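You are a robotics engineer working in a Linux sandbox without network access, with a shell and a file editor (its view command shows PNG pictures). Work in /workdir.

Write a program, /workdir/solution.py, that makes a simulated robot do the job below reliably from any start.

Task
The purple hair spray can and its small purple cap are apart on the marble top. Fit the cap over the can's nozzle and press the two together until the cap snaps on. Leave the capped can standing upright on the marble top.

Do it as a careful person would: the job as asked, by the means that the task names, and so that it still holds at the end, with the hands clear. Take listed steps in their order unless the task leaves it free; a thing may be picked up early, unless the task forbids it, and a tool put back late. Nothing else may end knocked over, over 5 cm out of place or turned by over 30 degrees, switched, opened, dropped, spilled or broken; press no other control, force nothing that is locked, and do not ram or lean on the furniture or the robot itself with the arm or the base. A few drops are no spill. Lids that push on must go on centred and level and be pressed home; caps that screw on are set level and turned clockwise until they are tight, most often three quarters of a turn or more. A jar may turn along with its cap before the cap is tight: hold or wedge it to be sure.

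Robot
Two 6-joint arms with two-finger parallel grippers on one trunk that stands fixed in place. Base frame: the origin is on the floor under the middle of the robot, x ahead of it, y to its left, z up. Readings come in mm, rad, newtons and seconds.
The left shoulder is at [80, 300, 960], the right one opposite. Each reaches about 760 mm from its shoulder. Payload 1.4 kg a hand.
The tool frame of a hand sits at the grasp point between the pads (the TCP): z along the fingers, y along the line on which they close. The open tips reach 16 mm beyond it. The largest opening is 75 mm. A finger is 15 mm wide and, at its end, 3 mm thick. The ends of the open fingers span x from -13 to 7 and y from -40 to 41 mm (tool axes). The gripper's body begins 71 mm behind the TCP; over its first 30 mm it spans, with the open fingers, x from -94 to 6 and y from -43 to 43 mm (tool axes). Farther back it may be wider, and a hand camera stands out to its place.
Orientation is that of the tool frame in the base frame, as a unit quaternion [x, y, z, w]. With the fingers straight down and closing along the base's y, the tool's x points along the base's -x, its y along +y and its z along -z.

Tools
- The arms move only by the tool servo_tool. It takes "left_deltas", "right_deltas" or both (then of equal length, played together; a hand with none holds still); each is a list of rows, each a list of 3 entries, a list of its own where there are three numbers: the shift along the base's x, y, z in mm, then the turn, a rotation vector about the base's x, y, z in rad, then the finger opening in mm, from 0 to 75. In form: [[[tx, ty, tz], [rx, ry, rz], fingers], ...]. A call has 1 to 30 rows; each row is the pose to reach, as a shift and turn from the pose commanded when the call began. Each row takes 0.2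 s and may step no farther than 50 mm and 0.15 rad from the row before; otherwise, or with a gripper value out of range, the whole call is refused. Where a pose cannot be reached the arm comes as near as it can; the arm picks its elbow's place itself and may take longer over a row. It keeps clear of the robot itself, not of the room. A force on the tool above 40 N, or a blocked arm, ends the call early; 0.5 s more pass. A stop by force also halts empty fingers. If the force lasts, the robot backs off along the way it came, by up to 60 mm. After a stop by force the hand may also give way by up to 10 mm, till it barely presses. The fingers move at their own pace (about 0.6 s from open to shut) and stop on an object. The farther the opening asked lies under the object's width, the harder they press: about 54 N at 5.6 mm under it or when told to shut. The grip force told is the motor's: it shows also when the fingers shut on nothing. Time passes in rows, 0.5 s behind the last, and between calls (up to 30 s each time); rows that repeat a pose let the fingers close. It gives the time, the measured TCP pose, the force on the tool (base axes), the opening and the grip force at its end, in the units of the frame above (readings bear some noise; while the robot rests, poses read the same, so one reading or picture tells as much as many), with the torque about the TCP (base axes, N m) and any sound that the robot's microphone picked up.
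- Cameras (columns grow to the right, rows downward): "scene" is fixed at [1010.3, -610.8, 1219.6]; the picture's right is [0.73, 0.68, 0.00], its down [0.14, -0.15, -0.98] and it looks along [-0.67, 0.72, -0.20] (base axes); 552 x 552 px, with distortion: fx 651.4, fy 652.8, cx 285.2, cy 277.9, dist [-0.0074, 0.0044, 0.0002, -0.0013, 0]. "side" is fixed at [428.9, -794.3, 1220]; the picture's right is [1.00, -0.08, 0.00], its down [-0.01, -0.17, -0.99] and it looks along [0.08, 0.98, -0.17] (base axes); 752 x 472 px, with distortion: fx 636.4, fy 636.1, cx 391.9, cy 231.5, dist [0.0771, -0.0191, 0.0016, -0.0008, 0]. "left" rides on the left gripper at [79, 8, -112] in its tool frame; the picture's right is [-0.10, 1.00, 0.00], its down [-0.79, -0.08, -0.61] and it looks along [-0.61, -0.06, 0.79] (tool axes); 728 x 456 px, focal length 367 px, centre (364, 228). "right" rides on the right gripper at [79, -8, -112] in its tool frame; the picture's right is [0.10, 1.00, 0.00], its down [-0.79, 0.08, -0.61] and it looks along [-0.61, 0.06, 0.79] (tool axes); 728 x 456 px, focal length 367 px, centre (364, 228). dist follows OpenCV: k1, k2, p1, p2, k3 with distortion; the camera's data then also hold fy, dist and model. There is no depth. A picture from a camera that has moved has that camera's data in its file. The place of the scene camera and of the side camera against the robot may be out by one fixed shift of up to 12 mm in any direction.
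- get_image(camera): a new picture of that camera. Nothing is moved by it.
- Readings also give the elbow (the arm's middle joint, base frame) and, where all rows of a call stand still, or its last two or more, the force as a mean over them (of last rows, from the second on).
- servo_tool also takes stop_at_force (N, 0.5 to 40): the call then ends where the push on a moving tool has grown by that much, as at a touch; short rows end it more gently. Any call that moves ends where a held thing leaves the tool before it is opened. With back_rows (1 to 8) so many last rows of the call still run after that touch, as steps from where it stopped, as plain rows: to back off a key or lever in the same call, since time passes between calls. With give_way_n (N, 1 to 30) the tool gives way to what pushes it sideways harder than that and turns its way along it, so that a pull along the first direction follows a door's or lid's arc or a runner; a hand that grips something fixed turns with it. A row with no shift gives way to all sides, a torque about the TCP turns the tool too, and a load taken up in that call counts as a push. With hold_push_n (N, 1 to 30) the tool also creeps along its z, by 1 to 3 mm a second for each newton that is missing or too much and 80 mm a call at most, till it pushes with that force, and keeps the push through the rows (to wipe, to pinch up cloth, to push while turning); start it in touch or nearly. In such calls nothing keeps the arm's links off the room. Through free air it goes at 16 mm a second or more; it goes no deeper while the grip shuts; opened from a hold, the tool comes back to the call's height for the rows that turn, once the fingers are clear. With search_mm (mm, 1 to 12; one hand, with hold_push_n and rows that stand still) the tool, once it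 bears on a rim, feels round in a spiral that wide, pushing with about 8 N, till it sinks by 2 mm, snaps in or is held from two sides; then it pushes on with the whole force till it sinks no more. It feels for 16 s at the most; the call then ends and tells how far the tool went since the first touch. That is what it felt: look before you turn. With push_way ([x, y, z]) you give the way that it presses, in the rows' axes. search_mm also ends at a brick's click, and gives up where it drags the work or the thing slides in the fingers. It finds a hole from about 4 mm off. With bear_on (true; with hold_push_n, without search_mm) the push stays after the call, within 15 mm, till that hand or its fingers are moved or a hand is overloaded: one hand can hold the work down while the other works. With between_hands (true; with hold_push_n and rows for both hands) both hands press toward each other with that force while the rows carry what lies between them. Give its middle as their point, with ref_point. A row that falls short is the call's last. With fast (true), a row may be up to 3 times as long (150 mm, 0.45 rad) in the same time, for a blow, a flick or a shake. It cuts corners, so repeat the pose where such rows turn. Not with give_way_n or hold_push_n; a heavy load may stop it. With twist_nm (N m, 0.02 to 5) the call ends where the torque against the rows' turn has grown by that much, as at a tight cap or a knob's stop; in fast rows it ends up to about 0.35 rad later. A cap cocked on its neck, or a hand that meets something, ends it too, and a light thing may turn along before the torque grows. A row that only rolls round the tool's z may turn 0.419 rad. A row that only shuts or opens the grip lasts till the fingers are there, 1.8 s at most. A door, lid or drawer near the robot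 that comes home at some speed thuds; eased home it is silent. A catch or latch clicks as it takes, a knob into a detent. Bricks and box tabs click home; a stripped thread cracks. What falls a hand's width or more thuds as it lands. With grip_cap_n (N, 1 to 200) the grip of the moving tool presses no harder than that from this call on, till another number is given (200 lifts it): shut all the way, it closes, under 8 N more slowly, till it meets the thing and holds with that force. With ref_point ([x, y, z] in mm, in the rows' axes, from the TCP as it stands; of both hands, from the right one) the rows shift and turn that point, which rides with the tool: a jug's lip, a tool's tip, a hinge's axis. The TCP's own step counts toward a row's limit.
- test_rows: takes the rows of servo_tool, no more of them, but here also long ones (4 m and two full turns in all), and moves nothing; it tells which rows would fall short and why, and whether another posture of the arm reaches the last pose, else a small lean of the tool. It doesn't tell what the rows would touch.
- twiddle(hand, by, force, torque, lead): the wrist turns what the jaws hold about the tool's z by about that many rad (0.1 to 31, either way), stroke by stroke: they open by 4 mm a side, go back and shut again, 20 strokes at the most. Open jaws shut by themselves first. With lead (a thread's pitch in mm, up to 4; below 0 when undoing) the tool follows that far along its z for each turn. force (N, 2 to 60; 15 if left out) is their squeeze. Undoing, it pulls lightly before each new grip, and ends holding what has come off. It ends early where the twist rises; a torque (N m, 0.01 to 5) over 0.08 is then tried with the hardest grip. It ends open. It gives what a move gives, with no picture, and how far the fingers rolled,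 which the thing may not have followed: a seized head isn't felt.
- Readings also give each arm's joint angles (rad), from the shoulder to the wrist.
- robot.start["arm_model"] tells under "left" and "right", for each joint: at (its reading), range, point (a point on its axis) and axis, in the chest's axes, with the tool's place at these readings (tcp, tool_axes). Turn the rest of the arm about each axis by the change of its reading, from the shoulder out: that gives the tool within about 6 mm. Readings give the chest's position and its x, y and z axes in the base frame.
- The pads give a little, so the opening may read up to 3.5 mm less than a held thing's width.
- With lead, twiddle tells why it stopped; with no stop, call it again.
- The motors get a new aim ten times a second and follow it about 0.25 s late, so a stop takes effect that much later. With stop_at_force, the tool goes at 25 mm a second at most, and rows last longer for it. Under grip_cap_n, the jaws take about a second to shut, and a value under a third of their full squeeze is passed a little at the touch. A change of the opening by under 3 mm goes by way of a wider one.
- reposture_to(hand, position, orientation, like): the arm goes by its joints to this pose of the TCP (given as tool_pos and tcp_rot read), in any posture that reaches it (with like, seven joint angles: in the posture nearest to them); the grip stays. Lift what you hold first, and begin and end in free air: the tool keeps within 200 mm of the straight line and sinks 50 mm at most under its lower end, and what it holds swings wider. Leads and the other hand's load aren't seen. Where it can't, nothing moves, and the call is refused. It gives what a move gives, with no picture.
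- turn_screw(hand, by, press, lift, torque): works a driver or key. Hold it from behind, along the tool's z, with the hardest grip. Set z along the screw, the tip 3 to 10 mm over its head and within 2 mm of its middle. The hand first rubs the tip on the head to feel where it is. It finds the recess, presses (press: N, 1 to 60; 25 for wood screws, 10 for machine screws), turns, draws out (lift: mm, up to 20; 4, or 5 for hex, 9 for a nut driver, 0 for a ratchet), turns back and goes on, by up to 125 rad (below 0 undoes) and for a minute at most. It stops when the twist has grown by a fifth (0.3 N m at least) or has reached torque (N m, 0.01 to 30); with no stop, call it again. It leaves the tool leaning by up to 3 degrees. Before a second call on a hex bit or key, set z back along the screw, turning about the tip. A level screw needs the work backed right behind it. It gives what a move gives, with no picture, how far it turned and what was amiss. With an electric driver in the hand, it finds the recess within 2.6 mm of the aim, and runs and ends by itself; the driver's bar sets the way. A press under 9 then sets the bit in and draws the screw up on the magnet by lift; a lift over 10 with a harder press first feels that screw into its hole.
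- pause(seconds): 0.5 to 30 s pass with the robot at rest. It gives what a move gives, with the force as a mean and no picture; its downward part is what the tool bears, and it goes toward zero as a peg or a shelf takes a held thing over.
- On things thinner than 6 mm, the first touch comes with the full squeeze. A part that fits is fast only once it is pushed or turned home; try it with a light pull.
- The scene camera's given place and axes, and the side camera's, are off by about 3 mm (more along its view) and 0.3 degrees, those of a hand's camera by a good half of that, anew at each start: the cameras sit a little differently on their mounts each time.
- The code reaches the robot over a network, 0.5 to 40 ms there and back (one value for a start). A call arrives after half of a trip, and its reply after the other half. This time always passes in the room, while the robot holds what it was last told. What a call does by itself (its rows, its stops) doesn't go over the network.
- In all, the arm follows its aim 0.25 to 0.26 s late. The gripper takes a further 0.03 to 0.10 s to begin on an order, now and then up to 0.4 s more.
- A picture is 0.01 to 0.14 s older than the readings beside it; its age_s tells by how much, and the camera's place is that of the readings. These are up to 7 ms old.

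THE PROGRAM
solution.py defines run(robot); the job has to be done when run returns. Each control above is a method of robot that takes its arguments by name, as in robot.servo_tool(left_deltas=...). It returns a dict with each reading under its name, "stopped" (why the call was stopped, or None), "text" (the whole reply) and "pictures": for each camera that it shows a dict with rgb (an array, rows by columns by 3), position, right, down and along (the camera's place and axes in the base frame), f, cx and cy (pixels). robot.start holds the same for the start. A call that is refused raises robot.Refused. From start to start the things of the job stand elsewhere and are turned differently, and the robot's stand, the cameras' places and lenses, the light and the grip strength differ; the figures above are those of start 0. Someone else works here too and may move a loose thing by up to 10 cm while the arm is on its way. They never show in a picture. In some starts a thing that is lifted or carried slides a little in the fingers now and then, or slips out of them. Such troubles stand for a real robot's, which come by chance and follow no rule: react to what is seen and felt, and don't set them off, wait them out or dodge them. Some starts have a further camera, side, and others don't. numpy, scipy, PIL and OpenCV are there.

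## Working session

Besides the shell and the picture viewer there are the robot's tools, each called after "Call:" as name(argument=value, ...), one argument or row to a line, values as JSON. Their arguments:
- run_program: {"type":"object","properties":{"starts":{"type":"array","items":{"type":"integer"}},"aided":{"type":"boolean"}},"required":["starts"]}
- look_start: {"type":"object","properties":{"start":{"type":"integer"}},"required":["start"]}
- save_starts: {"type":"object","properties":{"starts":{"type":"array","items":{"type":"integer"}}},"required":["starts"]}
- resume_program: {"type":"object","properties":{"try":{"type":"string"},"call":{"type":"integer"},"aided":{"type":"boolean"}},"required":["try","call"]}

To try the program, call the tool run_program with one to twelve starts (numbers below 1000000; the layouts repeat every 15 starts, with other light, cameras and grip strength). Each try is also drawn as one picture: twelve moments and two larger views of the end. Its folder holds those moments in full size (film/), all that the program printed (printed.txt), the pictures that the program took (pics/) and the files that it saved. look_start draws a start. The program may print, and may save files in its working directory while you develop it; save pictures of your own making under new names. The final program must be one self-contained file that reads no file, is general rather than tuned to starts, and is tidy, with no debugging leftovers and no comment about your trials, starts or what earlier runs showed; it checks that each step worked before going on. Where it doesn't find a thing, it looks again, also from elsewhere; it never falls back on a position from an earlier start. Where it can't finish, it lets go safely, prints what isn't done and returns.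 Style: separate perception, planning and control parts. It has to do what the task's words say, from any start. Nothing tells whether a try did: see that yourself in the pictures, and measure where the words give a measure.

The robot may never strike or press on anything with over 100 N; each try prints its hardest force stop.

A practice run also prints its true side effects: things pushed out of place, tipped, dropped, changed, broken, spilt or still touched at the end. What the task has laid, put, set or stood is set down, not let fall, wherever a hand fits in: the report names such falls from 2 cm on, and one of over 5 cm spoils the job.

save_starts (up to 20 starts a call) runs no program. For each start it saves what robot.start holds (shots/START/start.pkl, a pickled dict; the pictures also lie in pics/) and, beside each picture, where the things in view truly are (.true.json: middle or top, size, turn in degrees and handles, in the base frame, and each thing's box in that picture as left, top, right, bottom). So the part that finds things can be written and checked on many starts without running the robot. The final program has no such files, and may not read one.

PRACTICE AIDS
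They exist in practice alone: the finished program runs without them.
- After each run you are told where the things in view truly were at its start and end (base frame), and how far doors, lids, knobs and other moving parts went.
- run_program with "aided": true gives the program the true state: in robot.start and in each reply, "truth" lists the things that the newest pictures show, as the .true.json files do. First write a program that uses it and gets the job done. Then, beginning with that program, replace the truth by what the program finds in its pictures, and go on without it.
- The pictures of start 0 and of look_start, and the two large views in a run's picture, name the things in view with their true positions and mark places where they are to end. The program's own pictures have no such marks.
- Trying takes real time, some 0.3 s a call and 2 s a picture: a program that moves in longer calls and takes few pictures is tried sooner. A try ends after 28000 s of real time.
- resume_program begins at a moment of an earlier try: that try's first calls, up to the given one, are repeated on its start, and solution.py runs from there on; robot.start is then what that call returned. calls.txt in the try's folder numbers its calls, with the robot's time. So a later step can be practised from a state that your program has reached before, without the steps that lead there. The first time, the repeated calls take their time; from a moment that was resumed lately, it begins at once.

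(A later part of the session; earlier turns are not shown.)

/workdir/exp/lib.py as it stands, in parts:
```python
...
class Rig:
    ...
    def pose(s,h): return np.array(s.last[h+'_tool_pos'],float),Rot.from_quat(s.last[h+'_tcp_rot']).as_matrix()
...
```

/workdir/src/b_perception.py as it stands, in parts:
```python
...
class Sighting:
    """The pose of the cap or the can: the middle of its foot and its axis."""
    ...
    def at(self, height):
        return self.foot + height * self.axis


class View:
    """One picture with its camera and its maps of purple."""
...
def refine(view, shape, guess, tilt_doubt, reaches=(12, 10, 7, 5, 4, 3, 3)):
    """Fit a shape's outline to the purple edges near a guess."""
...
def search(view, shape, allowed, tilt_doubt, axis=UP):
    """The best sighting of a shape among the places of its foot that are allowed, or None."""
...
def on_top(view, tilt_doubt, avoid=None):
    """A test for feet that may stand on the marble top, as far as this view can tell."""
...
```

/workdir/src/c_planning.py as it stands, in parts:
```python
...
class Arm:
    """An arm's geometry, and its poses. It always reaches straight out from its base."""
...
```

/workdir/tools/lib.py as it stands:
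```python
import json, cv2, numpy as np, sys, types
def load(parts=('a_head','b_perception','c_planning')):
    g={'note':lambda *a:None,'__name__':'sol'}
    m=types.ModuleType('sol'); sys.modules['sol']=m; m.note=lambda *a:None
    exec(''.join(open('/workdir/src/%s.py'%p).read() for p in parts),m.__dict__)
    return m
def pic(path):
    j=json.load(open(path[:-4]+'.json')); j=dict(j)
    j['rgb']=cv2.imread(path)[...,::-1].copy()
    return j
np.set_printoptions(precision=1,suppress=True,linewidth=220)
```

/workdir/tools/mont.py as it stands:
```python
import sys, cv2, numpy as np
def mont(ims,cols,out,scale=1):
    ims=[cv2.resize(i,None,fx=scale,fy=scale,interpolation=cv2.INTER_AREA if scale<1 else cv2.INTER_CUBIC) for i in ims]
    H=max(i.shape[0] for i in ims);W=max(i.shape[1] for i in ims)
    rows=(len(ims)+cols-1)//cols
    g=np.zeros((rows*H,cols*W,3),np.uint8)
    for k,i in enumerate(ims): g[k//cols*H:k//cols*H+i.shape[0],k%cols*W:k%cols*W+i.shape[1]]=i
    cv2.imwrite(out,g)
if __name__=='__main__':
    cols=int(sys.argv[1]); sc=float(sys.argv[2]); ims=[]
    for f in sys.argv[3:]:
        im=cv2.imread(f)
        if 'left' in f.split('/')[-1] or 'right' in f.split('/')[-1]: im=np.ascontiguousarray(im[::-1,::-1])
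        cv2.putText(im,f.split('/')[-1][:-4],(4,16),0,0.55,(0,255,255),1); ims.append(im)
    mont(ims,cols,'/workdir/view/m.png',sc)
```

Call:
run_program(
  starts=[1,2,3,4,5,7,8,9,10,11,12,13],
  aided=true,
)

```text
start 1: the program ran to its end; ended at 80 s after 80 calls; force stops 0; side effects: none; picture: runs/013_start1/film.png
truly, at the start (base frame, mm): hair spray can middle [497.0, -210.0, 937.0], turned -66.0 degrees; lid middle [550.0, 80.0, 881.0], turned -90.0 degrees; sponge middle [720.0, -270.0, 876.0]; top left drawer middle [626.0, 475.0, 693.0], slid to -0.0 (shut 0.0, open 420.0); plastic cup middle [740.0, -400.0, 910.0], turned -90.0 degrees; top right drawer middle [626.0, -565.0, 693.0], slid to 0.0 (shut 0.0, open 420.0); squeegee middle [770.0, 150.0, 872.0], turned -90.0 degrees; right cupboard door middle [421.0, -196.0, 462.0], turned to 0.0 degrees (shut 0.0, open 105.0)
truly, at the end (base frame, mm): hair spray can middle [496.0, -210.0, 937.0], turned -66.0 degrees; lid middle [496.0, -210.0, 1004.0], turned -115.0 degrees; sponge middle [720.0, -270.0, 876.0]
truly, parts that move: top left drawer slides from 0 (shut) to 420 (open) mm: -0 at the start, -0 to -0 on the way, -0 at the end; top right drawer slides from 0 (shut) to 420 (open) mm: 0 at the start, 0 to 0 on the way, 0 at the end; right cupboard door turns from 0 (shut) to 105 (open) degrees: 0 at the start, 0 to 0 on the way, 0 at the end; left cupboard door turns from 0 (shut) to 105 (open) degrees: 0 at the start, 0 to 0 on the way, 0 at the end
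FAULT drop_low
Setback: injected: slipped out.
Done: the cap has snapped on and the can stands upright.

start 2: the program ran to its end; ended at 222 s after 209 calls; force stops 9, the hardest at 40 N; side effects: none; picture: runs/013_start2/film.png
truly, at the start (base frame, mm): hair spray can middle [560.0, -73.0, 937.0], turned 126.0 degrees; lid middle [500.0, 80.0, 881.0], turned -90.0 degrees; sponge middle [670.0, -270.0, 876.0]; plastic cup middle [690.0, -400.0, 910.0], turned -90.0 degrees; top left drawer middle [576.0, 475.0, 693.0], slid to -0.0 (shut 0.0, open 420.0); top right drawer middle [576.0, -565.0, 693.0], slid to 0.0 (shut 0.0, open 420.0); squeegee middle [720.0, 150.0, 872.0], turned -90.0 degrees; microfibre cloth middle [761.0, 509.0, 863.0], its own corners [[595.0, 679.0, 863.0], [593.0, 355.0, 863.0], [916.0, 347.0, 865.0], [918.0, 670.0, 863.0]], 100% lying open; bud vase middle [830.0, -250.0, 935.0], turned -90.0 degrees; right cupboard door middle [371.0, -196.0, 462.0], turned to 0.0 degrees (shut 0.0, open 105.0)
truly, at the end (base frame, mm): hair spray can middle [494.0, -11.0, 937.0], turned 127.0 degrees
truly, parts that move: top left drawer slides from 0 (shut) to 420 (open) mm: -0 at the start, -0 to -0 on the way, -0 at the end; top right drawer slides from 0 (shut) to 420 (open) mm: 0 at the start, 0 to 0 on the way, 0 at the end; right cupboard door turns from 0 (shut) to 105 (open) degrees: 0 at the start, 0 to 0 on the way, 0 at the end; left cupboard door turns from 0 (shut) to 105 (open) degrees: 0 at the start, 0 to 0 on the way, 0 at the end; glass spray trigger turns from 0 (shut) to 20 (open) degrees: -0 at the start, -0 to -0 on the way, -0 at the end; bathroom spray trigger turns from 0 (shut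) to 20 (open) degrees: -0 at the start, -0 to -0 on the way, -0 at the end
FAULT drop_high
Setback: injected: slipped out.
Setback: a move was stopped: stopped in row 1 (left hand): the force on the tool passed its limit at 40 N (the readings are from after the stop); the commanded pose is now the measured one.
Setback: a move was stopped: stopped in row 1 (left hand): the force on the tool passed its limit at 40 N (the readings are from after the stop); the commanded pose is now the measured one.
Setback: no hand has the reach and the room to go on.
Setback: a move was stopped: stopped in row 1 (left hand): the force on the tool passed its limit at 40 N (the readings are from after the stop); the commanded pose is now the measured one.
Setback: a move was stopped: stopped in row 1 (left hand): the force on the tool passed its limit at 40 N (the readings are from after the stop); the commanded pose is now the measured one.
Setback: a move was stopped: stopped in row 1 (left hand): the force on the tool passed its limit at 40 N (the readings are from after the stop); the commanded pose is now the measured one.
Setback: a move was stopped: stopped in row 1 (left hand): the force on the tool passed its limit at 40 N (the readings are from after the stop); the commanded pose is now the measured one.
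Setback: no hand has the reach and the room to go on.
Setback: a move was stopped: stopped in row 2 (left hand): the force on the tool passed its limit at 40 N (the readings are from after the stop); the commanded pose is now the measured one.
Setback: a move was stopped: stopped in row 1 (left hand): the force on the tool passed its limit at 40 N (the readings are from after the stop); the commanded pose is now the measured one.
Setback: a move was stopped: stopped in row 1 (left hand): the force on the tool passed its limit at 40 N (the readings are from after the stop); the commanded pose is now the measured one.
Not done: the cap is not seen to be fast on the upright can.

start 3: the program ran to its end; ended at 112 s after 116 calls; force stops 0; side effects: none; picture: runs/013_start3/film.png
truly, at the start (base frame, mm): hair spray can middle [482.0, -209.0, 937.0], turned 117.0 degrees; lid middle [550.0, 80.0, 881.0], turned -90.0 degrees; sponge middle [720.0, -270.0, 876.0]; top left drawer middle [626.0, 475.0, 693.0], slid to -0.0 (shut 0.0, open 420.0); plastic cup middle [740.0, -400.0, 910.0], turned -90.0 degrees; top right drawer middle [626.0, -565.0, 693.0], slid to 0.0 (shut 0.0, open 420.0); squeegee middle [770.0, 150.0, 872.0], turned -90.0 degrees; right cupboard door middle [421.0, -196.0, 462.0], turned to 0.0 degrees (shut 0.0, open 105.0)
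truly, at the end (base frame, mm): hair spray can middle [482.0, -209.0, 937.0], turned 117.0 degrees; lid middle [482.0, -209.0, 1004.0], turned -115.0 degrees
truly, parts that move: top left drawer slides from 0 (shut) to 420 (open) mm: -0 at the start, -0 to -0 on the way, -0 at the end; top right drawer slides from 0 (shut) to 420 (open) mm: 0 at the start, 0 to 0 on the way, 0 at the end; right cupboard door turns from 0 (shut) to 105 (open) degrees: 0 at the start, 0 to 0 on the way, 0 at the end; left cupboard door turns from 0 (shut) to 105 (open) degrees: 0 at the start, 0 to 0 on the way, 0 at the end
FAULT fail_high
Setback: injected.
Done: the cap has snapped on and the can stands upright.

start 4: the program ran to its end; ended at 111 s after 120 calls; force stops 0; side effects: none; picture: runs/013_start4/film.png
truly, at the start (base frame, mm): hair spray can middle [539.0, -108.0, 937.0], turned 150.0 degrees; lid middle [500.0, 80.0, 881.0], turned -90.0 degrees; sponge middle [670.0, -270.0, 876.0]; plastic cup middle [690.0, -400.0, 910.0], turned -90.0 degrees; squeegee middle [720.0, 150.0, 872.0], turned -90.0 degrees; microfibre cloth middle [761.0, 509.0, 863.0], its own corners [[595.0, 679.0, 863.0], [593.0, 355.0, 863.0], [916.0, 347.0, 865.0], [918.0, 670.0, 863.0]], 100% lying open; bud vase middle [830.0, -250.0, 935.0], turned -90.0 degrees; right cupboard door middle [371.0, -196.0, 462.0], turned to 0.0 degrees (shut 0.0, open 105.0)
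truly, at the end (base frame, mm): hair spray can middle [537.0, -109.0, 937.0], turned 150.0 degrees; lid middle [537.0, -109.0, 1004.0], turned -110.0 degrees; sponge middle [670.0, -270.0, 876.0]
truly, parts that move: right cupboard door turns from 0 (shut) to 105 (open) degrees: 0 at the start, 0 to 0 on the way, 0 at the end; left cupboard door turns from 0 (shut) to 105 (open) degrees: 0 at the start, 0 to 0 on the way, 0 at the end; glass spray trigger turns from 0 (shut) to 20 (open) degrees: -0 at the start, -0 to -0 on the way, -0 at the end; bathroom spray trigger turns from 0 (shut) to 20 (open) degrees: -0 at the start, -0 to -0 on the way, -0 at the end
FAULT fail_on_can
Setback: injected.
Done: the cap has snapped on and the can stands upright.

start 5: the program ran to its end; ended at 87 s after 96 calls; force stops 0; side effects: none; picture: runs/013_start5/film.png
truly, at the start (base frame, mm): hair spray can middle [561.0, -40.0, 937.0], turned -172.0 degrees; lid middle [500.0, 80.0, 881.0], turned -90.0 degrees; squeegee middle [720.0, 150.0, 872.0], turned -90.0 degrees; microfibre cloth middle [761.0, 509.0, 863.0], its own corners [[595.0, 679.0, 863.0], [593.0, 355.0, 863.0], [916.0, 347.0, 865.0], [918.0, 670.0, 863.0]], 100% lying open; right cupboard door middle [371.0, -196.0, 462.0], turned to 0.0 degrees (shut 0.0, open 105.0)
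truly, at the end (base frame, mm): hair spray can middle [572.0, -39.0, 937.0], turned -172.0 degrees; lid middle [572.0, -39.0, 1004.0], turned -100.0 degrees; sponge middle [670.0, -270.0, 876.0]
truly, parts that move: right cupboard door turns from 0 (shut) to 105 (open) degrees: 0 at the start, 0 to 0 on the way, 0 at the end; glass spray trigger turns from 0 (shut) to 20 (open) degrees: -0 at the start, -0 to -0 on the way, -0 at the end; bathroom spray trigger turns from 0 (shut) to 20 (open) degrees: -0 at the start, -0 to -0 on the way, -0 at the end
FAULT deaf
Setback: a move was stopped: stopped in row 2 (right hand): the arm was blocked; the commanded pose is now the measured one.
Done: the cap has snapped on and the can stands upright.

start 7: the program ran to its end; ended at 114 s after 133 calls; force stops 0; side effects: none; picture: runs/013_start7/film.png
truly, at the start (base frame, mm): hair spray can middle [568.0, -32.0, 937.0], turned -164.0 degrees; lid middle [500.0, 80.0, 881.0], turned -90.0 degrees; sponge middle [670.0, -270.0, 876.0]; plastic cup middle [690.0, -400.0, 910.0], turned -90.0 degrees; squeegee middle [720.0, 150.0, 872.0], turned -90.0 degrees; microfibre cloth middle [761.0, 509.0, 863.0], its own corners [[595.0, 679.0, 863.0], [593.0, 355.0, 863.0], [916.0, 347.0, 865.0], [918.0, 670.0, 863.0]], 100% lying open; right cupboard door middle [371.0, -196.0, 462.0], turned to 0.0 degrees (shut 0.0, open 105.0); bud vase middle [830.0, -250.0, 935.0], turned -90.0 degrees
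truly, at the end (base frame, mm): hair spray can middle [555.0, -74.0, 937.0], turned -167.0 degrees; lid middle [555.0, -74.0, 1004.0], turned -106.0 degrees; sponge middle [670.0, -270.0, 876.0]
truly, parts that move: right cupboard door turns from 0 (shut) to 105 (open) degrees: 0 at the start, 0 to 0 on the way, 0 at the end; glass spray trigger turns from 0 (shut) to 20 (open) degrees: -0 at the start, -0 to -0 on the way, -0 at the end; bathroom spray trigger turns from 0 (shut) to 20 (open) degrees: -0 at the start, -0 to -0 on the way, -0 at the end
FAULT no_press
Done: the cap has snapped on and the can stands upright.

start 8: the program ran to its end; ended at 74 s after 78 calls; force stops 0; side effects: none; picture: runs/013_start8/film.png
truly, at the start (base frame, mm): hair spray can middle [459.0, -98.0, 937.0], turned -175.0 degrees; lid middle [550.0, 30.0, 881.0], turned -90.0 degrees; top left drawer middle [626.0, 425.0, 693.0], slid to -0.0 (shut 0.0, open 420.0); sponge middle [720.0, -320.0, 876.0]; right cupboard door middle [421.0, -246.0, 462.0], turned to 0.0 degrees (shut 0.0, open 105.0); top right drawer middle [626.0, -615.0, 693.0], slid to 0.0 (shut 0.0, open 420.0); microfibre cloth middle [811.0, 459.0, 863.0], its own corners [[645.0, 629.0, 863.0], [643.0, 305.0, 863.0], [966.0, 297.0, 865.0], [968.0, 620.0, 863.0]], 100% lying open; squeegee middle [770.0, 100.0, 872.0], turned -90.0 degrees
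truly, at the end (base frame, mm): hair spray can middle [459.0, -98.0, 937.0], turned -175.0 degrees; lid middle [459.0, -98.0, 1004.0], turned -103.0 degrees
truly, parts that move: top left drawer slides from 0 (shut) to 420 (open) mm: -0 at the start, -0 to -0 on the way, -0 at the end; right cupboard door turns from 0 (shut) to 105 (open) degrees: 0 at the start, 0 to 0 on the way, 0 at the end; top right drawer slides from 0 (shut) to 420 (open) mm: 0 at the start, 0 to 0 on the way, 0 at the end; left cupboard door turns from 0 (shut) to 105 (open) degrees: 0 at the start, 0 to 0 on the way, 0 at the end
FAULT cap_moved
Setback: the cap is not where it was.
Done: the cap has snapped on and the can stands upright.

start 9: the program ran to its end; ended at 67 s after 70 calls; force stops 0; side effects: none; picture: runs/013_start9/film.png
truly, at the start (base frame, mm): hair spray can middle [473.0, -131.0, 937.0], turned 84.0 degrees; lid middle [500.0, 80.0, 881.0], turned -90.0 degrees; squeegee middle [720.0, 150.0, 872.0], turned -90.0 degrees; microfibre cloth middle [761.0, 509.0, 863.0], its own corners [[595.0, 679.0, 863.0], [593.0, 355.0, 863.0], [916.0, 347.0, 865.0], [918.0, 670.0, 863.0]], 100% lying open; right cupboard door middle [371.0, -196.0, 462.0], turned to 0.0 degrees (shut 0.0, open 105.0)
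truly, at the end (base frame, mm): hair spray can middle [473.0, -131.0, 937.0], turned 84.0 degrees; lid middle [473.0, -131.0, 1004.0], turned -106.0 degrees; sponge middle [670.0, -270.0, 876.0]
truly, parts that move: right cupboard door turns from 0 (shut) to 105 (open) degrees: 0 at the start, 0 to 0 on the way, 0 at the end; left cupboard door turns from 0 (shut) to 105 (open) degrees: 0 at the start, 0 to 0 on the way, 0 at the end; glass spray trigger turns from 0 (shut) to 20 (open) degrees: -0 at the start, -0 to -0 on the way, -0 at the end
FAULT can_moved
Done: the cap has snapped on and the can stands upright.

start 10: the program ran to its end; ended at 71 s after 78 calls; force stops 0; side effects: none; picture: runs/013_start10/film.png
truly, at the start (base frame, mm): hair spray can middle [533.0, -154.0, 937.0], turned -13.0 degrees; lid middle [550.0, 30.0, 881.0], turned -90.0 degrees; sponge middle [720.0, -320.0, 876.0]; top left drawer middle [626.0, 425.0, 693.0], slid to -0.0 (shut 0.0, open 420.0); plastic cup middle [740.0, -450.0, 910.0], turned -90.0 degrees; right cupboard door middle [421.0, -246.0, 462.0], turned to 0.0 degrees (shut 0.0, open 105.0); top right drawer middle [626.0, -615.0, 693.0], slid to 0.0 (shut 0.0, open 420.0); squeegee middle [770.0, 100.0, 872.0], turned -90.0 degrees; microfibre cloth middle [811.0, 459.0, 863.0], its own corners [[645.0, 629.0, 863.0], [643.0, 305.0, 863.0], [966.0, 297.0, 865.0], [968.0, 620.0, 863.0]], 100% lying open
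truly, at the end (base frame, mm): hair spray can middle [529.0, -155.0, 937.0], turned -13.0 degrees; lid middle [529.0, -155.0, 1004.0], turned -107.0 degrees
truly, parts that move: top left drawer slides from 0 (shut) to 420 (open) mm: -0 at the start, -0 to -0 on the way, -0 at the end; right cupboard door turns from 0 (shut) to 105 (open) degrees: 0 at the start, 0 to 0 on the way, 0 at the end; top right drawer slides from 0 (shut) to 420 (open) mm: 0 at the start, 0 to 0 on the way, 0 at the end; left cupboard door turns from 0 (shut) to 105 (open) degrees: 0 at the start, 0 to 0 on the way, 0 at the end
FAULT can_moved2
Done: the cap has snapped on and the can stands upright.

start 11: the program ran to its end; ended at 74 s after 81 calls; force stops 0; side effects: none; picture: runs/013_start11/film.png
truly, at the start (base frame, mm): hair spray can middle [583.0, -231.0, 937.0], turned 138.0 degrees; lid middle [550.0, 80.0, 881.0], turned -90.0 degrees; sponge middle [720.0, -270.0, 876.0]; top left drawer middle [626.0, 475.0, 693.0], slid to -0.0 (shut 0.0, open 420.0); plastic cup middle [740.0, -400.0, 910.0], turned -90.0 degrees; top right drawer middle [626.0, -565.0, 693.0], slid to 0.0 (shut 0.0, open 420.0); squeegee middle [770.0, 150.0, 872.0], turned -90.0 degrees; right cupboard door middle [421.0, -196.0, 462.0], turned to 0.0 degrees (shut 0.0, open 105.0)
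truly, at the end (base frame, mm): hair spray can middle [583.0, -231.0, 937.0], turned 141.0 degrees; lid middle [583.0, -231.0, 1004.0], turned -122.0 degrees; sponge middle [720.0, -270.0, 876.0]
truly, parts that move: top left drawer slides from 0 (shut) to 420 (open) mm: -0 at the start, -0 to -0 on the way, -0 at the end; top right drawer slides from 0 (shut) to 420 (open) mm: 0 at the start, 0 to 0 on the way, 0 at the end; right cupboard door turns from 0 (shut) to 105 (open) degrees: 0 at the start, 0 to 0 on the way, 0 at the end; left cupboard door turns from 0 (shut) to 105 (open) degrees: 0 at the start, 0 to 0 on the way, 0 at the end; soap dispenser pump slides from 0 (shut) to 13 (open) mm: -0 at the start, -0 to -0 on the way, -0 at the end; bathroom spray trigger turns from 0 (shut) to 20 (open) degrees: -0 at the start, -0 to -0 on the way, -0 at the end
FAULT can_moved_late
Done: the cap has snapped on and the can stands upright.

start 12: the program ran to its end; ended at 81 s after 84 calls; force stops 0; side effects: none; picture: runs/013_start12/film.png
truly, at the start (base frame, mm): hair spray can middle [489.0, -159.0, 937.0], turned -64.0 degrees; lid middle [500.0, 80.0, 881.0], turned -90.0 degrees; sponge middle [670.0, -270.0, 876.0]; top left drawer middle [576.0, 475.0, 693.0], slid to -0.0 (shut 0.0, open 420.0); top right drawer middle [576.0, -565.0, 693.0], slid to 0.0 (shut 0.0, open 420.0); squeegee middle [720.0, 150.0, 872.0], turned -90.0 degrees; microfibre cloth middle [761.0, 509.0, 863.0], its own corners [[595.0, 679.0, 863.0], [593.0, 355.0, 863.0], [916.0, 347.0, 865.0], [918.0, 670.0, 863.0]], 100% lying open; bud vase middle [830.0, -250.0, 935.0], turned -90.0 degrees; right cupboard door middle [371.0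, -196.0, 462.0], turned to 0.0 degrees (shut 0.0, open 105.0)
truly, at the end (base frame, mm): hair spray can middle [489.0, -159.0, 937.0], turned -63.0 degrees; lid middle [489.0, -159.0, 1004.0], turned -105.0 degrees; sponge middle [670.0, -270.0, 876.0]; plastic cup middle [690.0, -400.0, 910.0], turned -90.0 degrees
truly, parts that move: top left drawer slides from 0 (shut) to 420 (open) mm: -0 at the start, -0 to -0 on the way, -0 at the end; top right drawer slides from 0 (shut) to 420 (open) mm: 0 at the start, 0 to 0 on the way, 0 at the end; right cupboard door turns from 0 (shut) to 105 (open) degrees: 0 at the start, 0 to 0 on the way, 0 at the end; left cupboard door turns from 0 (shut) to 105 (open) degrees: 0 at the start, 0 to 0 on the way, 0 at the end; glass spray trigger turns from 0 (shut) to 20 (open) degrees: -0 at the start, -0 to -0 on the way, -0 at the end; bathroom spray trigger turns from 0 (shut) to 20 (open) degrees: -0 at the start, -0 to -0 on the way, -0 at the end
FAULT drop_over_can
Setback: injected: slipped out.
Done: the cap has snapped on and the can stands upright.

start 13: the program ran to its end; ended at 82 s after 86 calls; force stops 0; side effects: none; picture: runs/013_start13/film.png
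truly, at the start (base frame, mm): hair spray can middle [616.0, -3.0, 937.0], turned -48.0 degrees; lid middle [550.0, 130.0, 881.0], turned -90.0 degrees; sponge middle [720.0, -220.0, 876.0]; plastic cup middle [740.0, -350.0, 910.0], turned -90.0 degrees; top right drawer middle [626.0, -515.0, 693.0], slid to 0.0 (shut 0.0, open 420.0); top left drawer middle [626.0, 525.0, 693.0], slid to -0.0 (shut 0.0, open 420.0); squeegee middle [770.0, 200.0, 872.0], turned -90.0 degrees; left cupboard door middle [421.0, 156.0, 462.0], turned to 0.0 degrees (shut 0.0, open 105.0)
truly, at the end (base frame, mm): hair spray can middle [544.0, 4.0, 937.0], turned -41.0 degrees; lid middle [544.0, 4.0, 1004.0], turned -109.0 degrees
truly, parts that move: top right drawer slides from 0 (shut) to 420 (open) mm: 0 at the start, 0 to 0 on the way, 0 at the end; top left drawer slides from 0 (shut) to 420 (open) mm: -0 at the start, -0 to -0 on the way, -0 at the end; left cupboard door turns from 0 (shut) to 105 (open) degrees: 0 at the start, 0 to 0 on the way, 0 at the end; bathroom spray trigger turns from 0 (shut) to 20 (open) degrees: -0 at the start, -0 to -0 on the way, -0 at the end; glass spray trigger turns from 0 (shut) to 20 (open) degrees: -0 at the start, -0 to -0 on the way, -0 at the end
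FAULT drop_can
Setback: injected: slipped out.
Done: the cap has snapped on and the can stands upright.
```

```bash
cd /workdir && cut -c1-170 runs/013_start2/log.txt | grep -v 'on can None' | sed -n '12,70p'; echo; cut -c1-170 runs/013_start7/log.txt | grep -v 'find\|press\|on can None' | sed -n '17,70p'
```

```text
[13]    find can <[560.8 -56.  874.2] [0.7 0.4] q1.00 c0.65>
[15] right cap <[494.1  94.3 876.1] [ 0.1 -0.1] q0.97 c0.97> skew [-0.9  4.5  2.6] tcp [464.6  63.7 924.1]
[15]    find can None
[19] right cap <[493.6  96.5 877. ] [0.1 0.2] q1.00 c1.00> skew [-0.6  4.5  3.7] tcp [496.7  96.  902. ]
[19]    find can None
[21] opening 46.50
[24] held <[18.3  0.8 15.6] [-42.7  -0.6 -38.2] q0.88 c0.88> 46.50
[25] FAULT at close_in_on_can
[26]   ! servo_tool None ['heard: thud, thud']
[27] SETBACK injected: slipped out
[31]    find can <[550.  -93.6 870.4] [-0.8  0.5] q0.90 c0.90>
[31] left can <[547.8 -92.4 865.9] [-0.2  0.1] q0.90 c0.90> skew [ 3.6  1.9 -0. ] tcp [ 277.7  155.6 1066.2]
[31]    find cap <[730.8 294.3 870.5] [ 1.8 -0.1] q0.93 c0.93>
[33]    find can <[554.8 -49.4 867.5] [-0.2 -0.6] q0.73 c0.73>
[33]    find cap <[728.3 373.6 857.3] [0.4 1.7] q1.00 c1.00>
[35]    find can <[552.6 -54.9 866.7] [-0.5 -1.1] q0.77 c0.77>
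[37]    find can <[555.5 -41.2 867.1] [-0.4 -0.9] q0.83 c0.83>
[37] right can <[554.8 -43.8 865. ] [-0.1 -0.1] q0.83 c0.83> skew [-0.9  5.2  2.9] tcp [ 242.  -114.3 1065.8]
[37] rooms [array([  3.1,  77.2, -16.9,   0. ]), array([-264.9,  148.4,   55.7,    0. ])]
[37] PLAN left can [-40.  40.   0.]
[40] left can <[551.5 -86.  872.6] [-0.1 -0. ] q1.00 c1.00> skew [3.2 2.3 0.7] tcp [413.9  17.2 978.3]
[40]    find cap None
[42] left can <[553.3 -79.4 873.2] [-0.2  0.1] q1.00 c0.71> skew [3.1 2.6 2.7] tcp [477.2 -28.5 984. ]
[42]    find cap None
[44] left can <[554.9 -75.6 873.4] [ 0.2 -0.2] q1.00 c0.62> skew [3.1 2.5 4.2] tcp [516.  -55.6 970.3]
[44]    find cap None
[46] left can <[555.2 -76.4 874.1] [-0.3 -0.3] q1.00 c0.50> skew [3.1 2.3 3.8] tcp [556.5 -76.4 965. ]
[46]    find cap None
[48] opening 46.80
[51] held <[74.1 -1.6 45.2] [-48.9  -0.1 -29.8] q0.87 c0.43> 46.80
[53] held <[74.7 -1.6 44.9] [-49.   -0.4 -29.8] q0.80 c0.40> 46.80
[60]    find can <[525.1 -29.5 862.5] [ 0.1 -0.8] q0.84 c0.84>
[60] left can <[525.2 -32.1 865.9] [ 0.1 -0.1] q0.84 c0.84> skew [2.5 2.8 3.2] tcp [ 307.6  224.3 1067.6]
[60]    find cap <[735.7 325.8 867.2] [ 0.5 -0.1] q0.97 c0.97>
[62]    find can <[511.2 -11.5 867.2] [-0.2 -0.2] q0.83 c0.83>
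[62] right can <[510.7 -12.  866.2] [-0.1 -0. ] q0.83 c0.83> skew [-0.7  5.3  3.2] tcp [ 262.6 -138.  1065.4]
[62]    find cap <[729.7 373.3 848.4] [-0.3  1.5] q1.00 c1.00>
[62] rooms [array([ -2.2, 129.9,  35.5,   0. ]), array([-267. ,  170.9,   78.1,    0. ])]
[62] PLAN left cap None
[65] left cap <[734.4 320.8 872.6] [ 0.1 -0. ] q0.92 c0.92> skew [0.1 3.3 3.4] tcp [563.5 321.9 979.1]
[65]    find can None
[67] left cap <[732.2 317.5 873.8] [ 0.8 -0. ] q0.81 c0.81> skew [0.1 2.7 2.3] tcp [641.3 318.5 952. ]
[67]    find can None
[69] left cap <[731.9 317.8 874.1] [1.2 0.2] q0.77 c0.77> skew [0.4 2.3 2.4] tcp [690.1 316.6 924.2]
[69]    find can None
[73]   ! servo_tool None ['left hand out of reach, approached as far as the arm can: row 1 (row 1: the arm is stretched; short by 18.0 mm and 0.052 rad)']
[74]   ! servo_tool stopped in row 1 (left hand): the force on the tool passed its limit at 40 N (the readings are from after the stop); the commanded pose is now the mea
[74] SETBACK a move was stopped: stopped in row 1 (left hand): the force on the tool passed its limit at 40 N (the readings are from after the stop); the commanded pose i
[75]   ! servo_tool None ['stops so far: 1, the hardest at 40 N']
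[76]   ! servo_tool None ['stops so far: 1, the hardest at 40 N']
[77]    find can <[525.  -44.6 871. ] [ 0.6 -0.4] q0.88 c0.88>
[77] left can <[526.4 -45.7 874.1] [ 0.2 -0.1] q0.88 c0.88> skew [1.1 1.6 2.2] tcp [ 305.   230.4 1058.2]
[77]    find cap <[741.9 310.1 872.6] [0.1 0.9] q0.99 c0.99>
[78]   ! servo_tool None ['stops so far: 1, the hardest at 40 N']
[79]    find can <[509.2  -9.2 866.7] [-0.1 -0.1] q0.77 c0.77>
[79]    find cap <[729.1 379.3 847.9] [-0.5  1. ] q1.00 c1.00>
[80]   ! servo_tool None ['stops so far: 1, the hardest at 40 N']
[81]    find can <[506.7 -15.9 865.7] [-0.6 -0.7] q0.78 c0.78>
[81] right can <[505.2 -18.2 862.3] [-0.2 -0.1] q0.78 c0.78> skew [-0.3  5.9  3. ] tcp [ 286.5 -170.7 1063.6]

[41] right cap <[503.6  71.6 853.5] [ 0.1 -0.1] q1.00 c1.00> skew [ 1.7 -1.7 -0.3] tcp [424.5   5.7 924.4]
[45] right cap <[503.7  71.9 855.1] [-0.4 -0.3] q0.99 c0.99> skew [ 1.7 -1.6 -0.2] tcp [470.8  43.5 896.1]
[48] right cap <[504.5  71.8 854.8] [0.5 0.4] q1.00 c1.00> skew [ 1.9 -1.8 -0.6] tcp [504.3  72.5 882. ]
[53]    move_to missed [0.3 0.8 3.2] [ 0.3 -0.3  0.1]
[54] opening 46.70
[57] held <[16.6 -0.2 13.4] [-42.6  -0.1 -38.3] q0.77 c0.77> 46.70
[60] held <[16.8  0.3 13. ] [-43.    0.2 -37.9] q0.78 c0.78> 46.70
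[60] right can <[555.8 -81.9 854.1] [0.1 0. ] q0.80 c0.40> skew [ 1.2 -2.4 -0.5] tcp [ 473.9 -116.9 1061.3]
[63] held <[16.9  0.2 12.9] [-42.8   0.  -38.1] q0.77 c0.77> 46.70
[63] right can <[557.2 -81.6 854. ] [0.2 0.1] q0.83 c0.41> skew [ 1.2 -2.5 -0.7] tcp [ 516.2 -101.2 1043.6]
[66] held <[16.7  0.1 13. ] [-42.7   0.1 -38.2] q0.78 c0.78> 46.70
[66] right can <[557.2 -80.6 854.7] [0.1 0.1] q0.83 c0.41> skew [ 1.3 -2.6 -0.1] tcp [ 542.5  -88.4 1039.4]
[72]    move_to missed [-1.1 -0.5  1.3] [-0.2 -0.   0.1]
[73] held <[17.   0.2 12.7] [-42.4   0.1 -38.5] q0.73 c0.73> 46.70
[73] 148 <[557.2 -79.2 855.3] [0.1 0.1] q0.85 c0.42> rel [ -0.4   1.1 146. ]
[76] held <[17.  -0.  12.9] [-42.7  -0.  -38.2] q0.78 c0.78> 46.70
[76] 138 <[557.3 -79.1 854.7] [0.  0.2] q0.87 c0.43> rel [ -0.1   0.3 139.7]
[78] held <[17.   0.1 12.8] [-43.    0.  -37.9] q0.77 c0.77> 46.70
[78] 130 <[557.2 -78.9 854.7] [0.  0.1] q0.91 c0.46> rel [ -0.2   0.3 129.4]
[83] left can <[550.8 -87.6 867.5] [ 0. -0.] q0.91 c0.91> skew [1.2 3.1 0. ] tcp [ 267.6  140.8 1067.5]
[83]    on can <[551.6 -87.8 991. ] [ 0.3 -0.4] q1.00 c1.00> [550.9 -87.7 989.3]
[85] right can <[555.8 -76.3 849.3] [-0.1  0. ] q0.83 c0.83> skew [ 1.7 -2.3 -0.1] tcp [ 295.7 -195.4 1066.5]
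[85]    on can <[556.1 -76.  972.7] [ 0.1 -0.3] q1.00 c1.00> [555.7 -76.3 971.1]
[85] rooms [array([ -1.1,  75.3, -20.2,   1. ]), array([ 61.7, 139.9,  42.8,   1. ])]
[85] PLAN right cap None
[88] right cap <[554.8 -78.1 975.5] [-0. -0.] q1.00 c1.00> skew [ 1.4 -2.4 -0. ] tcp [ 396.8 -146.4 1074.5]
[90] right cap <[557.7 -82.6 976.8] [0.1 0.1] q0.99 c0.99> skew [ 1.4 -2.6 -1.7] tcp [ 467.6 -118.2 1050.8]
[92] right cap <[557.5 -81.  977.1] [0.1 0. ] q1.00 c1.00> skew [ 1.5 -2.6 -1.1] tcp [ 518.5 -101.  1025.6]
[96] right cap <[556.8 -78.5 976.6] [0.4 0.3] q1.00 c1.00> skew [ 1.7 -2.7  0.3] tcp [ 559.9  -79.4 1001. ]
[98] opening 46.50
[100] held <[19.2  0.4 15. ] [-42.9  -0.1 -38. ] q0.85 c0.85> 46.50
[102] held <[19.1  0.3 14.6] [-42.7  -0.1 -38.2] q0.74 c0.74> 46.50
[102] 148 <[557.2 -78.6 855.2] [ 0.2 -0.1] q0.85 c0.42> rel [  0.4  -0.4 146.6]
[107] held <[19.  -0.  14.9] [-42.9  -0.2 -38. ] q0.82 c0.82> 46.50
[107] 138 <[558.2 -80.3 854.7] [ 0.1 -0. ] q0.87 c0.43> rel [ -0.1  -2.  137.2]
[112]    move_to missed [ 0.3 -0.1  2.6] [ 0.1 -0.2 -0. ]
[113] held <[19.2  0.1 15.1] [-42.9  -0.1 -38. ] q0.84 c0.84> 46.50
[113] 138 <[558.3 -80.2 854.7] [ 0.1 -0. ] q0.87 c0.43> rel [  0.4  -0.3 135.3]
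[117] held <[18.8  0.4 14.7] [-43.   -0.2 -37.8] q0.84 c0.84> 46.50
[117] 130 <[558.1 -80.3 854.5] [0.1 0. ] q0.87 c0.43> rel [  0.4  -0.2 130.7]
[126]   ! servo_tool None ['heard: snap']
[131] left can <[552.  -88.6 867.4] [ 0. -0.] q0.89 c0.89> skew [1.2 3.1 0. ] tcp [ 264.5  138.1 1066.4]
[131]    on can <[552.  -88.7 990.3] [-0.  -0.3] q0.97 c0.97> [552.  -88.7 989.2]
[133] right can <[554.7 -73.8 849.3] [-0.2 -0.1] q0.88 c0.88> skew [ 1.6 -2.1  0.2] tcp [ 295.9 -195.4 1060.8]
[133]    on can <[554.  -74.2 971.9] [ 0.1 -0.2] q1.00 c1.00> [554.4 -74.  971.1]
[133] rooms [array([ -2.7,  73.7, -21.8,   1. ]), array([ 62.7, 140.7,  43.9,   1. ])]
```

View /workdir/runs/013_start2/film.png

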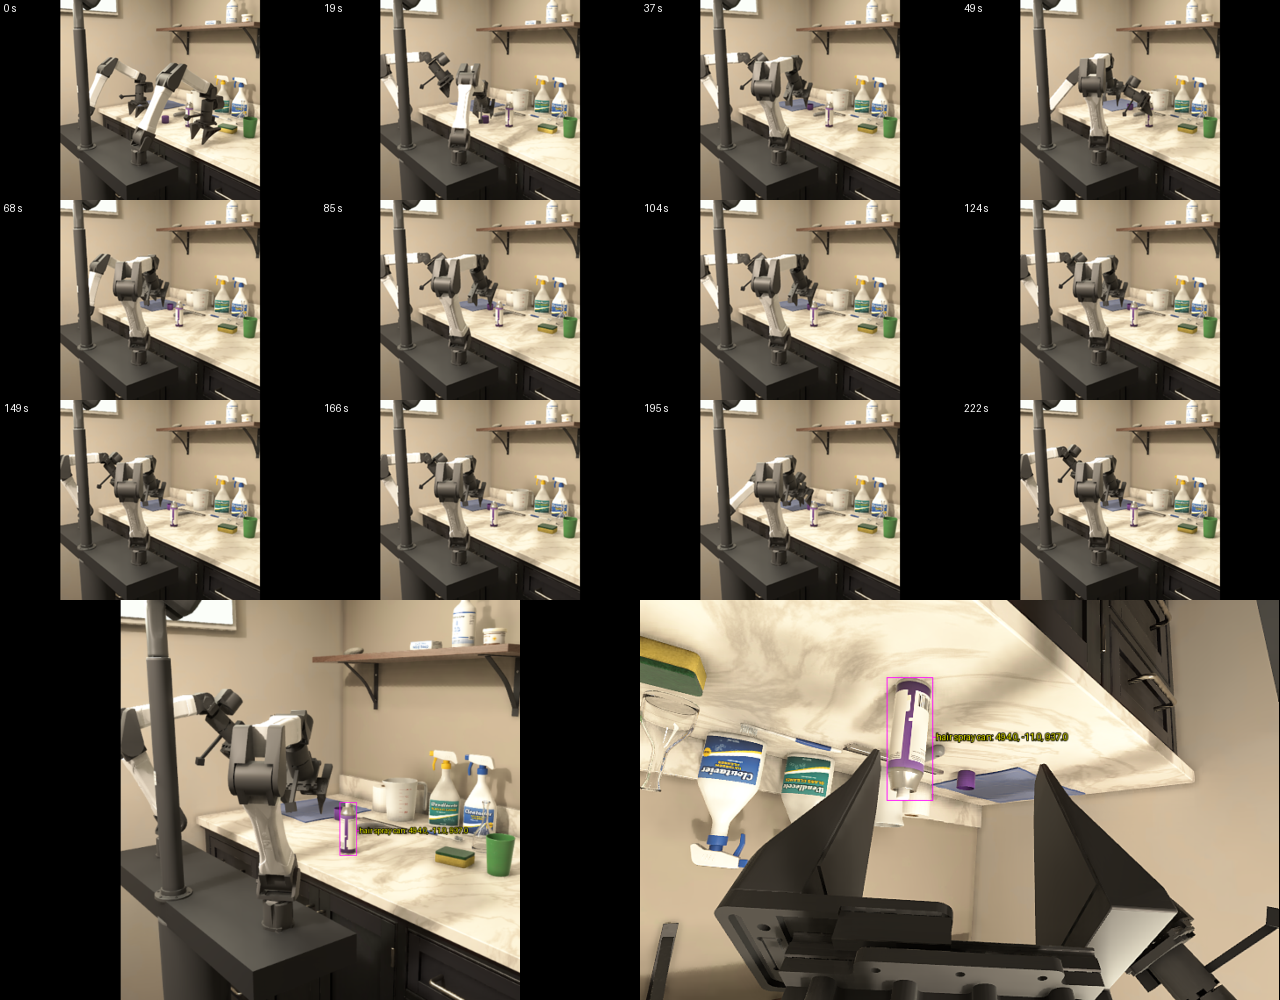

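```bash
cd /workdir && python3 - <<'EOF'
import pickle,numpy as np
np.set_printoptions(precision=2,suppress=True,linewidth=200)
c=pickle.load(open('runs/013_start2/calls.pkl','rb'))
for i in range(64,76):
    n,k,r=c[i]
    if n=='servo_tool': print(i+1,np.round(k['left_deltas'][-1][0],1),np.round(k['left_deltas'][-1][1],3),r['left_tool_pos'],r['left_force'],r['left_joint angles'],r['stopped'] and 'STOP')
for i in range(len(c)-1,0,-1):
    t=c[i][2].get('truth')
    if t and any(x['name']=='lid' for x in t): print([x for x in t if x['name']=='lid']);break
EOF
ls runs/013_start2/pics | grep png | sed -n '16,30p' | tr '\n' ' '
```

```text
66 [ 73.   -4.1 -31.5] [ 0.02  0.   -0.02] [641.3, 318.5, 952.0] [-9.6, -0.3, -0.3] [-0.045, 0.606, 0.0, 1.377, 0.248, 1.513, -0.035] None
68 [ 48.2  -2.1 -30.7] [0.01 0.03 0.01] [690.1, 316.6, 924.2] [-11.5, 1.0, -0.9] [-0.035, 0.864, 0.0, 1.031, 0.36, 1.532, -0.033] None
70 [ 44.2   1.3 -25.1] [-0.01  0.01  0.  ] [743.3, 318.7, 917.3] [-4.7, 0.7, 2.8] [-0.035, 1.269, 0.0, 0.309, 0.634, 1.532, -0.033] None
71 [ -6.7  -0.6 -13.7] [-0.01  0.04 -0.  ] [751.4, 318.9, 946.8] [-0.3, 0.4, 7.7] [-0.033, 1.199, 0.0, 0.387, 0.546, 1.538, -0.031] None
72 [-12.8  -0.7 -35.8] [-0.01  0.1  -0.  ] [754.5, 322.5, 944.3] [-4.4, -0.2, 12.6] [-0.038, 1.227, 0.0, 0.346, 0.55, 1.538, -0.04] None
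73 [-15.1  -3.4 -33.9] [-0.02  0.1  -0.  ] [745.9, 320.7, 912.4] [-26.7, -1.3, 5.1] [-0.035, 1.23, 0.0, 0.417, 0.553, 1.538, -0.04] None
74 [ -8.7  -2.1 -10. ] [-0.01  0.05 -0.  ] [742.7, 322.9, 894.1] [-3.2, -0.6, -2.4] [-0.035, 1.234, 0.0, 0.466, 0.529, 1.548, -0.047] STOP
75 [-422.7  -14.2  170.9] [-0.04  0.17  0.01] [324.7, 306.6, 1082.6] [2.9, -1.7, 3.2] [-0.056, -0.494, 0.0, 1.927, 0.939, 1.513, -0.033] None
76 [-14.3 -77.1 -17.6] [ 0.01  0.03 -0.31] [305.0, 230.4, 1058.2] [1.6, -0.1, 3.4] [0.244, -0.51, 0.0, 2.005, 0.934, 1.515, -0.028] None
[{'name': 'lid', 'centre': [733.0, 318.0, 881.0], 'size': [48.0, 48.0, 43.0], 'yaw': -2.0, 'tilt': 180, 'foot_top_z': [860.0, 903.0]}]
049_left.png 051_left.png 053_left.png 059_left.png 061_left.png 070_left.png 072_right.png 076_left.png 078_left.png 080_left.png 090_left.png 092_right.png 094_right.png 098_left.png 100_left.png 
```

```bash
cd /workdir && python3 - <<'EOF'
import pickle,numpy as np,glob,re
out=[]
for d in sorted(glob.glob('runs/0[01][0-29]_start*')):
    try: c=pickle.load(open(d+'/calls.pkl','rb'))
    except: continue
    if int(d[5:8])<9: continue
    e=min(min(r['left_joint angles'][3],r['right_joint angles'][3]) for n,k,r in c if n=='servo_tool')
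    L=open(d+'/log.txt').read()
    rooms=[l for l in L.split('\n') if 'rooms' in l]
    oor=L.count('out of reach')
    r=np.array([float(x) for x in re.findall(r'-?\d+\.\d*',rooms[-2])]).reshape(2,4)
    out.append((e,d[5:],oor,max(np.minimum(r[:,0],r[:,2]))))
for o in sorted(out)[:14]: print(o)
import sys; sys.path.insert(0,'tools')
from lib import *
m=load(); s=pickle.load(open('shots/0/start.pkl','rb'))
a=m.Arm(s['arm_model']['left'],np.array(s['chest position'])); print(a.span,a.shoulder,a.wrist,a.base, s['arm_model']['left']['range'])
for e in (0.15,0.2,.25,.3,.4,.5,.6,.7,.8):
    q=a.rest.copy(); q[2]=e; p,R,J=a.pose(q); w=p+R@a.wrist
    print(e, a.span-np.linalg.norm(w-a.points[1]))
EOF
```

```text
Traceback (most recent call last):
  File "<stdin>", line 11, in <module>
IndexError: list index out of range
```

```bash
cd /workdir && cat > tools/elbow.py <<'EOF'
import pickle,numpy as np,glob,re,sys
out=[]
for d in sorted(glob.glob('runs/0*_start*')):
    if int(d[5:8])<9 or int(d[5:8])==13: continue
    c=pickle.load(open(d+'/calls.pkl','rb'))
    e=min(min(r['left_joint angles'][3],r['right_joint angles'][3]) for n,k,r in c if n=='servo_tool')
    L=open(d+'/log.txt').read()
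    rooms=[l for l in L.split('\n') if 'rooms' in l]
    oor=L.count('out of reach')
    r=np.array([float(x) for x in re.findall(r'-?\d+\.\d*',rooms[max(-2,-len(rooms))])]).reshape(2,4)
    out.append((e,d[5:],oor,float(max(np.minimum(r[:,0],r[:,2])))))
for o in sorted(out)[:12]: print(o)
sys.path.insert(0,'tools')
from lib import *
m=load(); s=pickle.load(open('shots/0/start.pkl','rb'))
a=m.Arm(s['arm_model']['left'],np.array(s['chest position'])); print(a.span,a.shoulder,a.wrist,a.base, s['arm_model']['left']['range'])
for e in (0.15,0.2,.25,.3,.4,.5,.6,.7,.8):
    q=a.rest.copy(); q[2]=e; p,R,J=a.pose(q); w=p+R@a.wrist
    print(e, round(a.span-np.linalg.norm(w-a.points[1]),1),end='; ')
EOF
python3 tools/elbow.py
```

```text
Traceback (most recent call last):
  File "/workdir/tools/elbow.py", line 10, in <module>
    r=np.array([float(x) for x in re.findall(r'-?\d+\.\d*',rooms[max(-2,-len(rooms))])]).reshape(2,4)
ValueError: cannot reshape array of size 6 into shape (2,4)
```

```bash
cd /workdir && sed -i 's/reshape(2,4)/reshape(2,-1)/' tools/elbow.py && python3 tools/elbow.py
```

```text
(0.62, '012_start654321', 0, 21.3)
(0.63, '009_start100', 0, 38.5)
(0.641, '011_start129', 0, 34.7)
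(0.644, '012_start123456', 0, 23.2)
(0.646, '009_start106', 0, 44.1)
(0.649, '010_start116', 0, 52.1)
(0.651, '011_start132', 0, 67.7)
(0.654, '011_start126', 0, 28.7)
(0.66, '010_start123', 0, 48.9)
(0.663, '010_start120', 0, 29.8)
(0.667, '012_start156', 0, 14.0)
(0.674, '009_start105', 0, -85.2)
516.3036631033556 [ 20.  960.1] [ -44.     0.6 -240.3] [ 59.9 299.9   0. ] [[-2.58309, 3.01942], [-1.53589, 2.05949], [0.0, 0.0], [0.03491, 3.05433], [-1.53589, 1.53589], [0.03491, 3.10669], [-2.05949, 2.05949]]
0.15 0.5; 0.2 0.1; 0.25 0.0; 0.3 0.2; 0.4 1.7; 0.5 4.4; 0.6 8.3; 0.7 13.6; 0.8 20.1; 
```

```bash
cd /workdir && cat > tools/t17.py <<'EOF'
import sys,glob,os; sys.path.insert(0,'tools')
from lib import *
from multiprocessing import Pool
m=load()
def f(p):
    v=m.View(pic(p))
    c=m.search(v,m.Cap,m.on_top(v,0.08),0.08)
    if c is None or c.cover<0.6: return None
    d=np.linalg.norm(c.foot-v.position)
    if d>330: return None
    up=m.refine(v,m.Cap,c,0.03,(5,4,3,3))
    fl=m.refine(v,m.Cap,m.Sighting(c.at(m.CAP_HEIGHT),-c.axis),0.03,(5,4,3,3))
    return p,d,c.quality,up.quality,fl.quality
if __name__=='__main__':
    ps=[p for g in sys.argv[1:] for p in sorted(glob.glob(g+'/pics/*t.png'))]
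    R=[r for r in Pool().map(f,ps) if r]
    import pickle; pickle.dump(R,open('/tmp/R.pkl','wb'))
    for name,S in (('flipped',[r for r in R if '013_start2/' in r[0] and int(os.path.basename(r[0])[:3])>40]),('upright',[r for r in R if '013_start2/' not in r[0]])):
        for lo,hi in ((0,125),(125,160),(160,220),(220,330)):
            x=np.array([r[3]-r[4] for r in S if lo<=r[1]<hi])
            if len(x): print(name,lo,hi,len(x),np.round(np.percentile(x,[0,5,50,95,100]),2).tolist())
EOF
nproc; time python3 tools/t17.py runs/013_start2 runs/012* runs/011*
```

```text
2
flipped 160 220 7 [-0.25, -0.24, -0.22, -0.2, -0.2]
flipped 220 330 13 [-0.19, -0.19, -0.16, -0.1, -0.1]
upright 125 160 53 [0.05, 0.06, 0.12, 0.25, 0.36]
upright 160 220 26 [-0.08, -0.06, 0.2, 0.24, 0.24]
upright 220 330 70 [0.07, 0.07, 0.14, 0.22, 0.24]
real	3m5.773s
user	5m41.104s
sys	0m21.225s
```

```bash
cd /workdir && python3 tools/mont.py 2 0.7 runs/013_start2/pics/070_left.png runs/013_start2/pics/076_left.png runs/013_start2/pics/078_left.png runs/013_start2/pics/080_left.png
```

```text
(no output)
```

View /workdir/view/m.png

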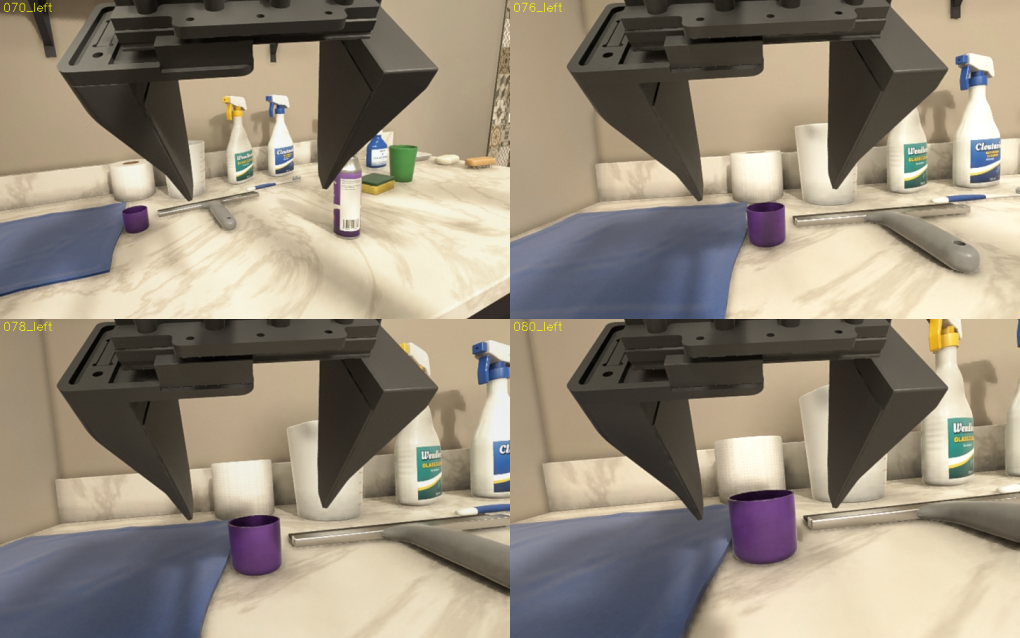

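```bash
cd /workdir && python3 - <<'EOF'
import pickle,numpy as np,glob,re
R=pickle.load(open('/tmp/R.pkl','rb'))
x=np.array([r[1:] for r in R if '013_start2/' not in r[0] and r[1]>220]); print(np.round(np.percentile(x,[0,5,50,100],axis=0),2))
Q=[]
for d in sorted(glob.glob('runs/0*_start*')):
    if int(d[5:8])<10 or d.endswith('013_start2'): continue
    q=[]
    for l in open(d+'/log.txt'):
        if 'PLAN' in l:
            if q: Q.append((q+[0]*4)[:4]+[d])
            q=[]
        g=re.search(r'(left|right) cap <.* q([\d.]+)',l)
        if g: q.append(float(g.group(2)))
    if q: Q.append((q+[0]*4)[:4]+[d])
print(len(Q)); 
for q in sorted(Q,key=lambda q:min(q[:2]))[:6]: print(q)
EOF
```

```text
[[248.27   0.98   0.98   0.73]
 [249.32   0.99   0.99   0.77]
 [257.19   1.     1.     0.86]
 [328.81   1.     1.     0.93]]
57
[1.0, 0.99, 1.0, 1.0, 'runs/013_start7']
[1.0, 1.0, 0.97, 0.98, 'runs/010_start112']
[1.0, 1.0, 0, 0, 'runs/010_start113']
[1.0, 1.0, 0.95, 0.94, 'runs/010_start113']
[1.0, 1.0, 0.97, 1.0, 'runs/010_start114']
[1.0, 1.0, 0.94, 0.98, 'runs/010_start115']
```

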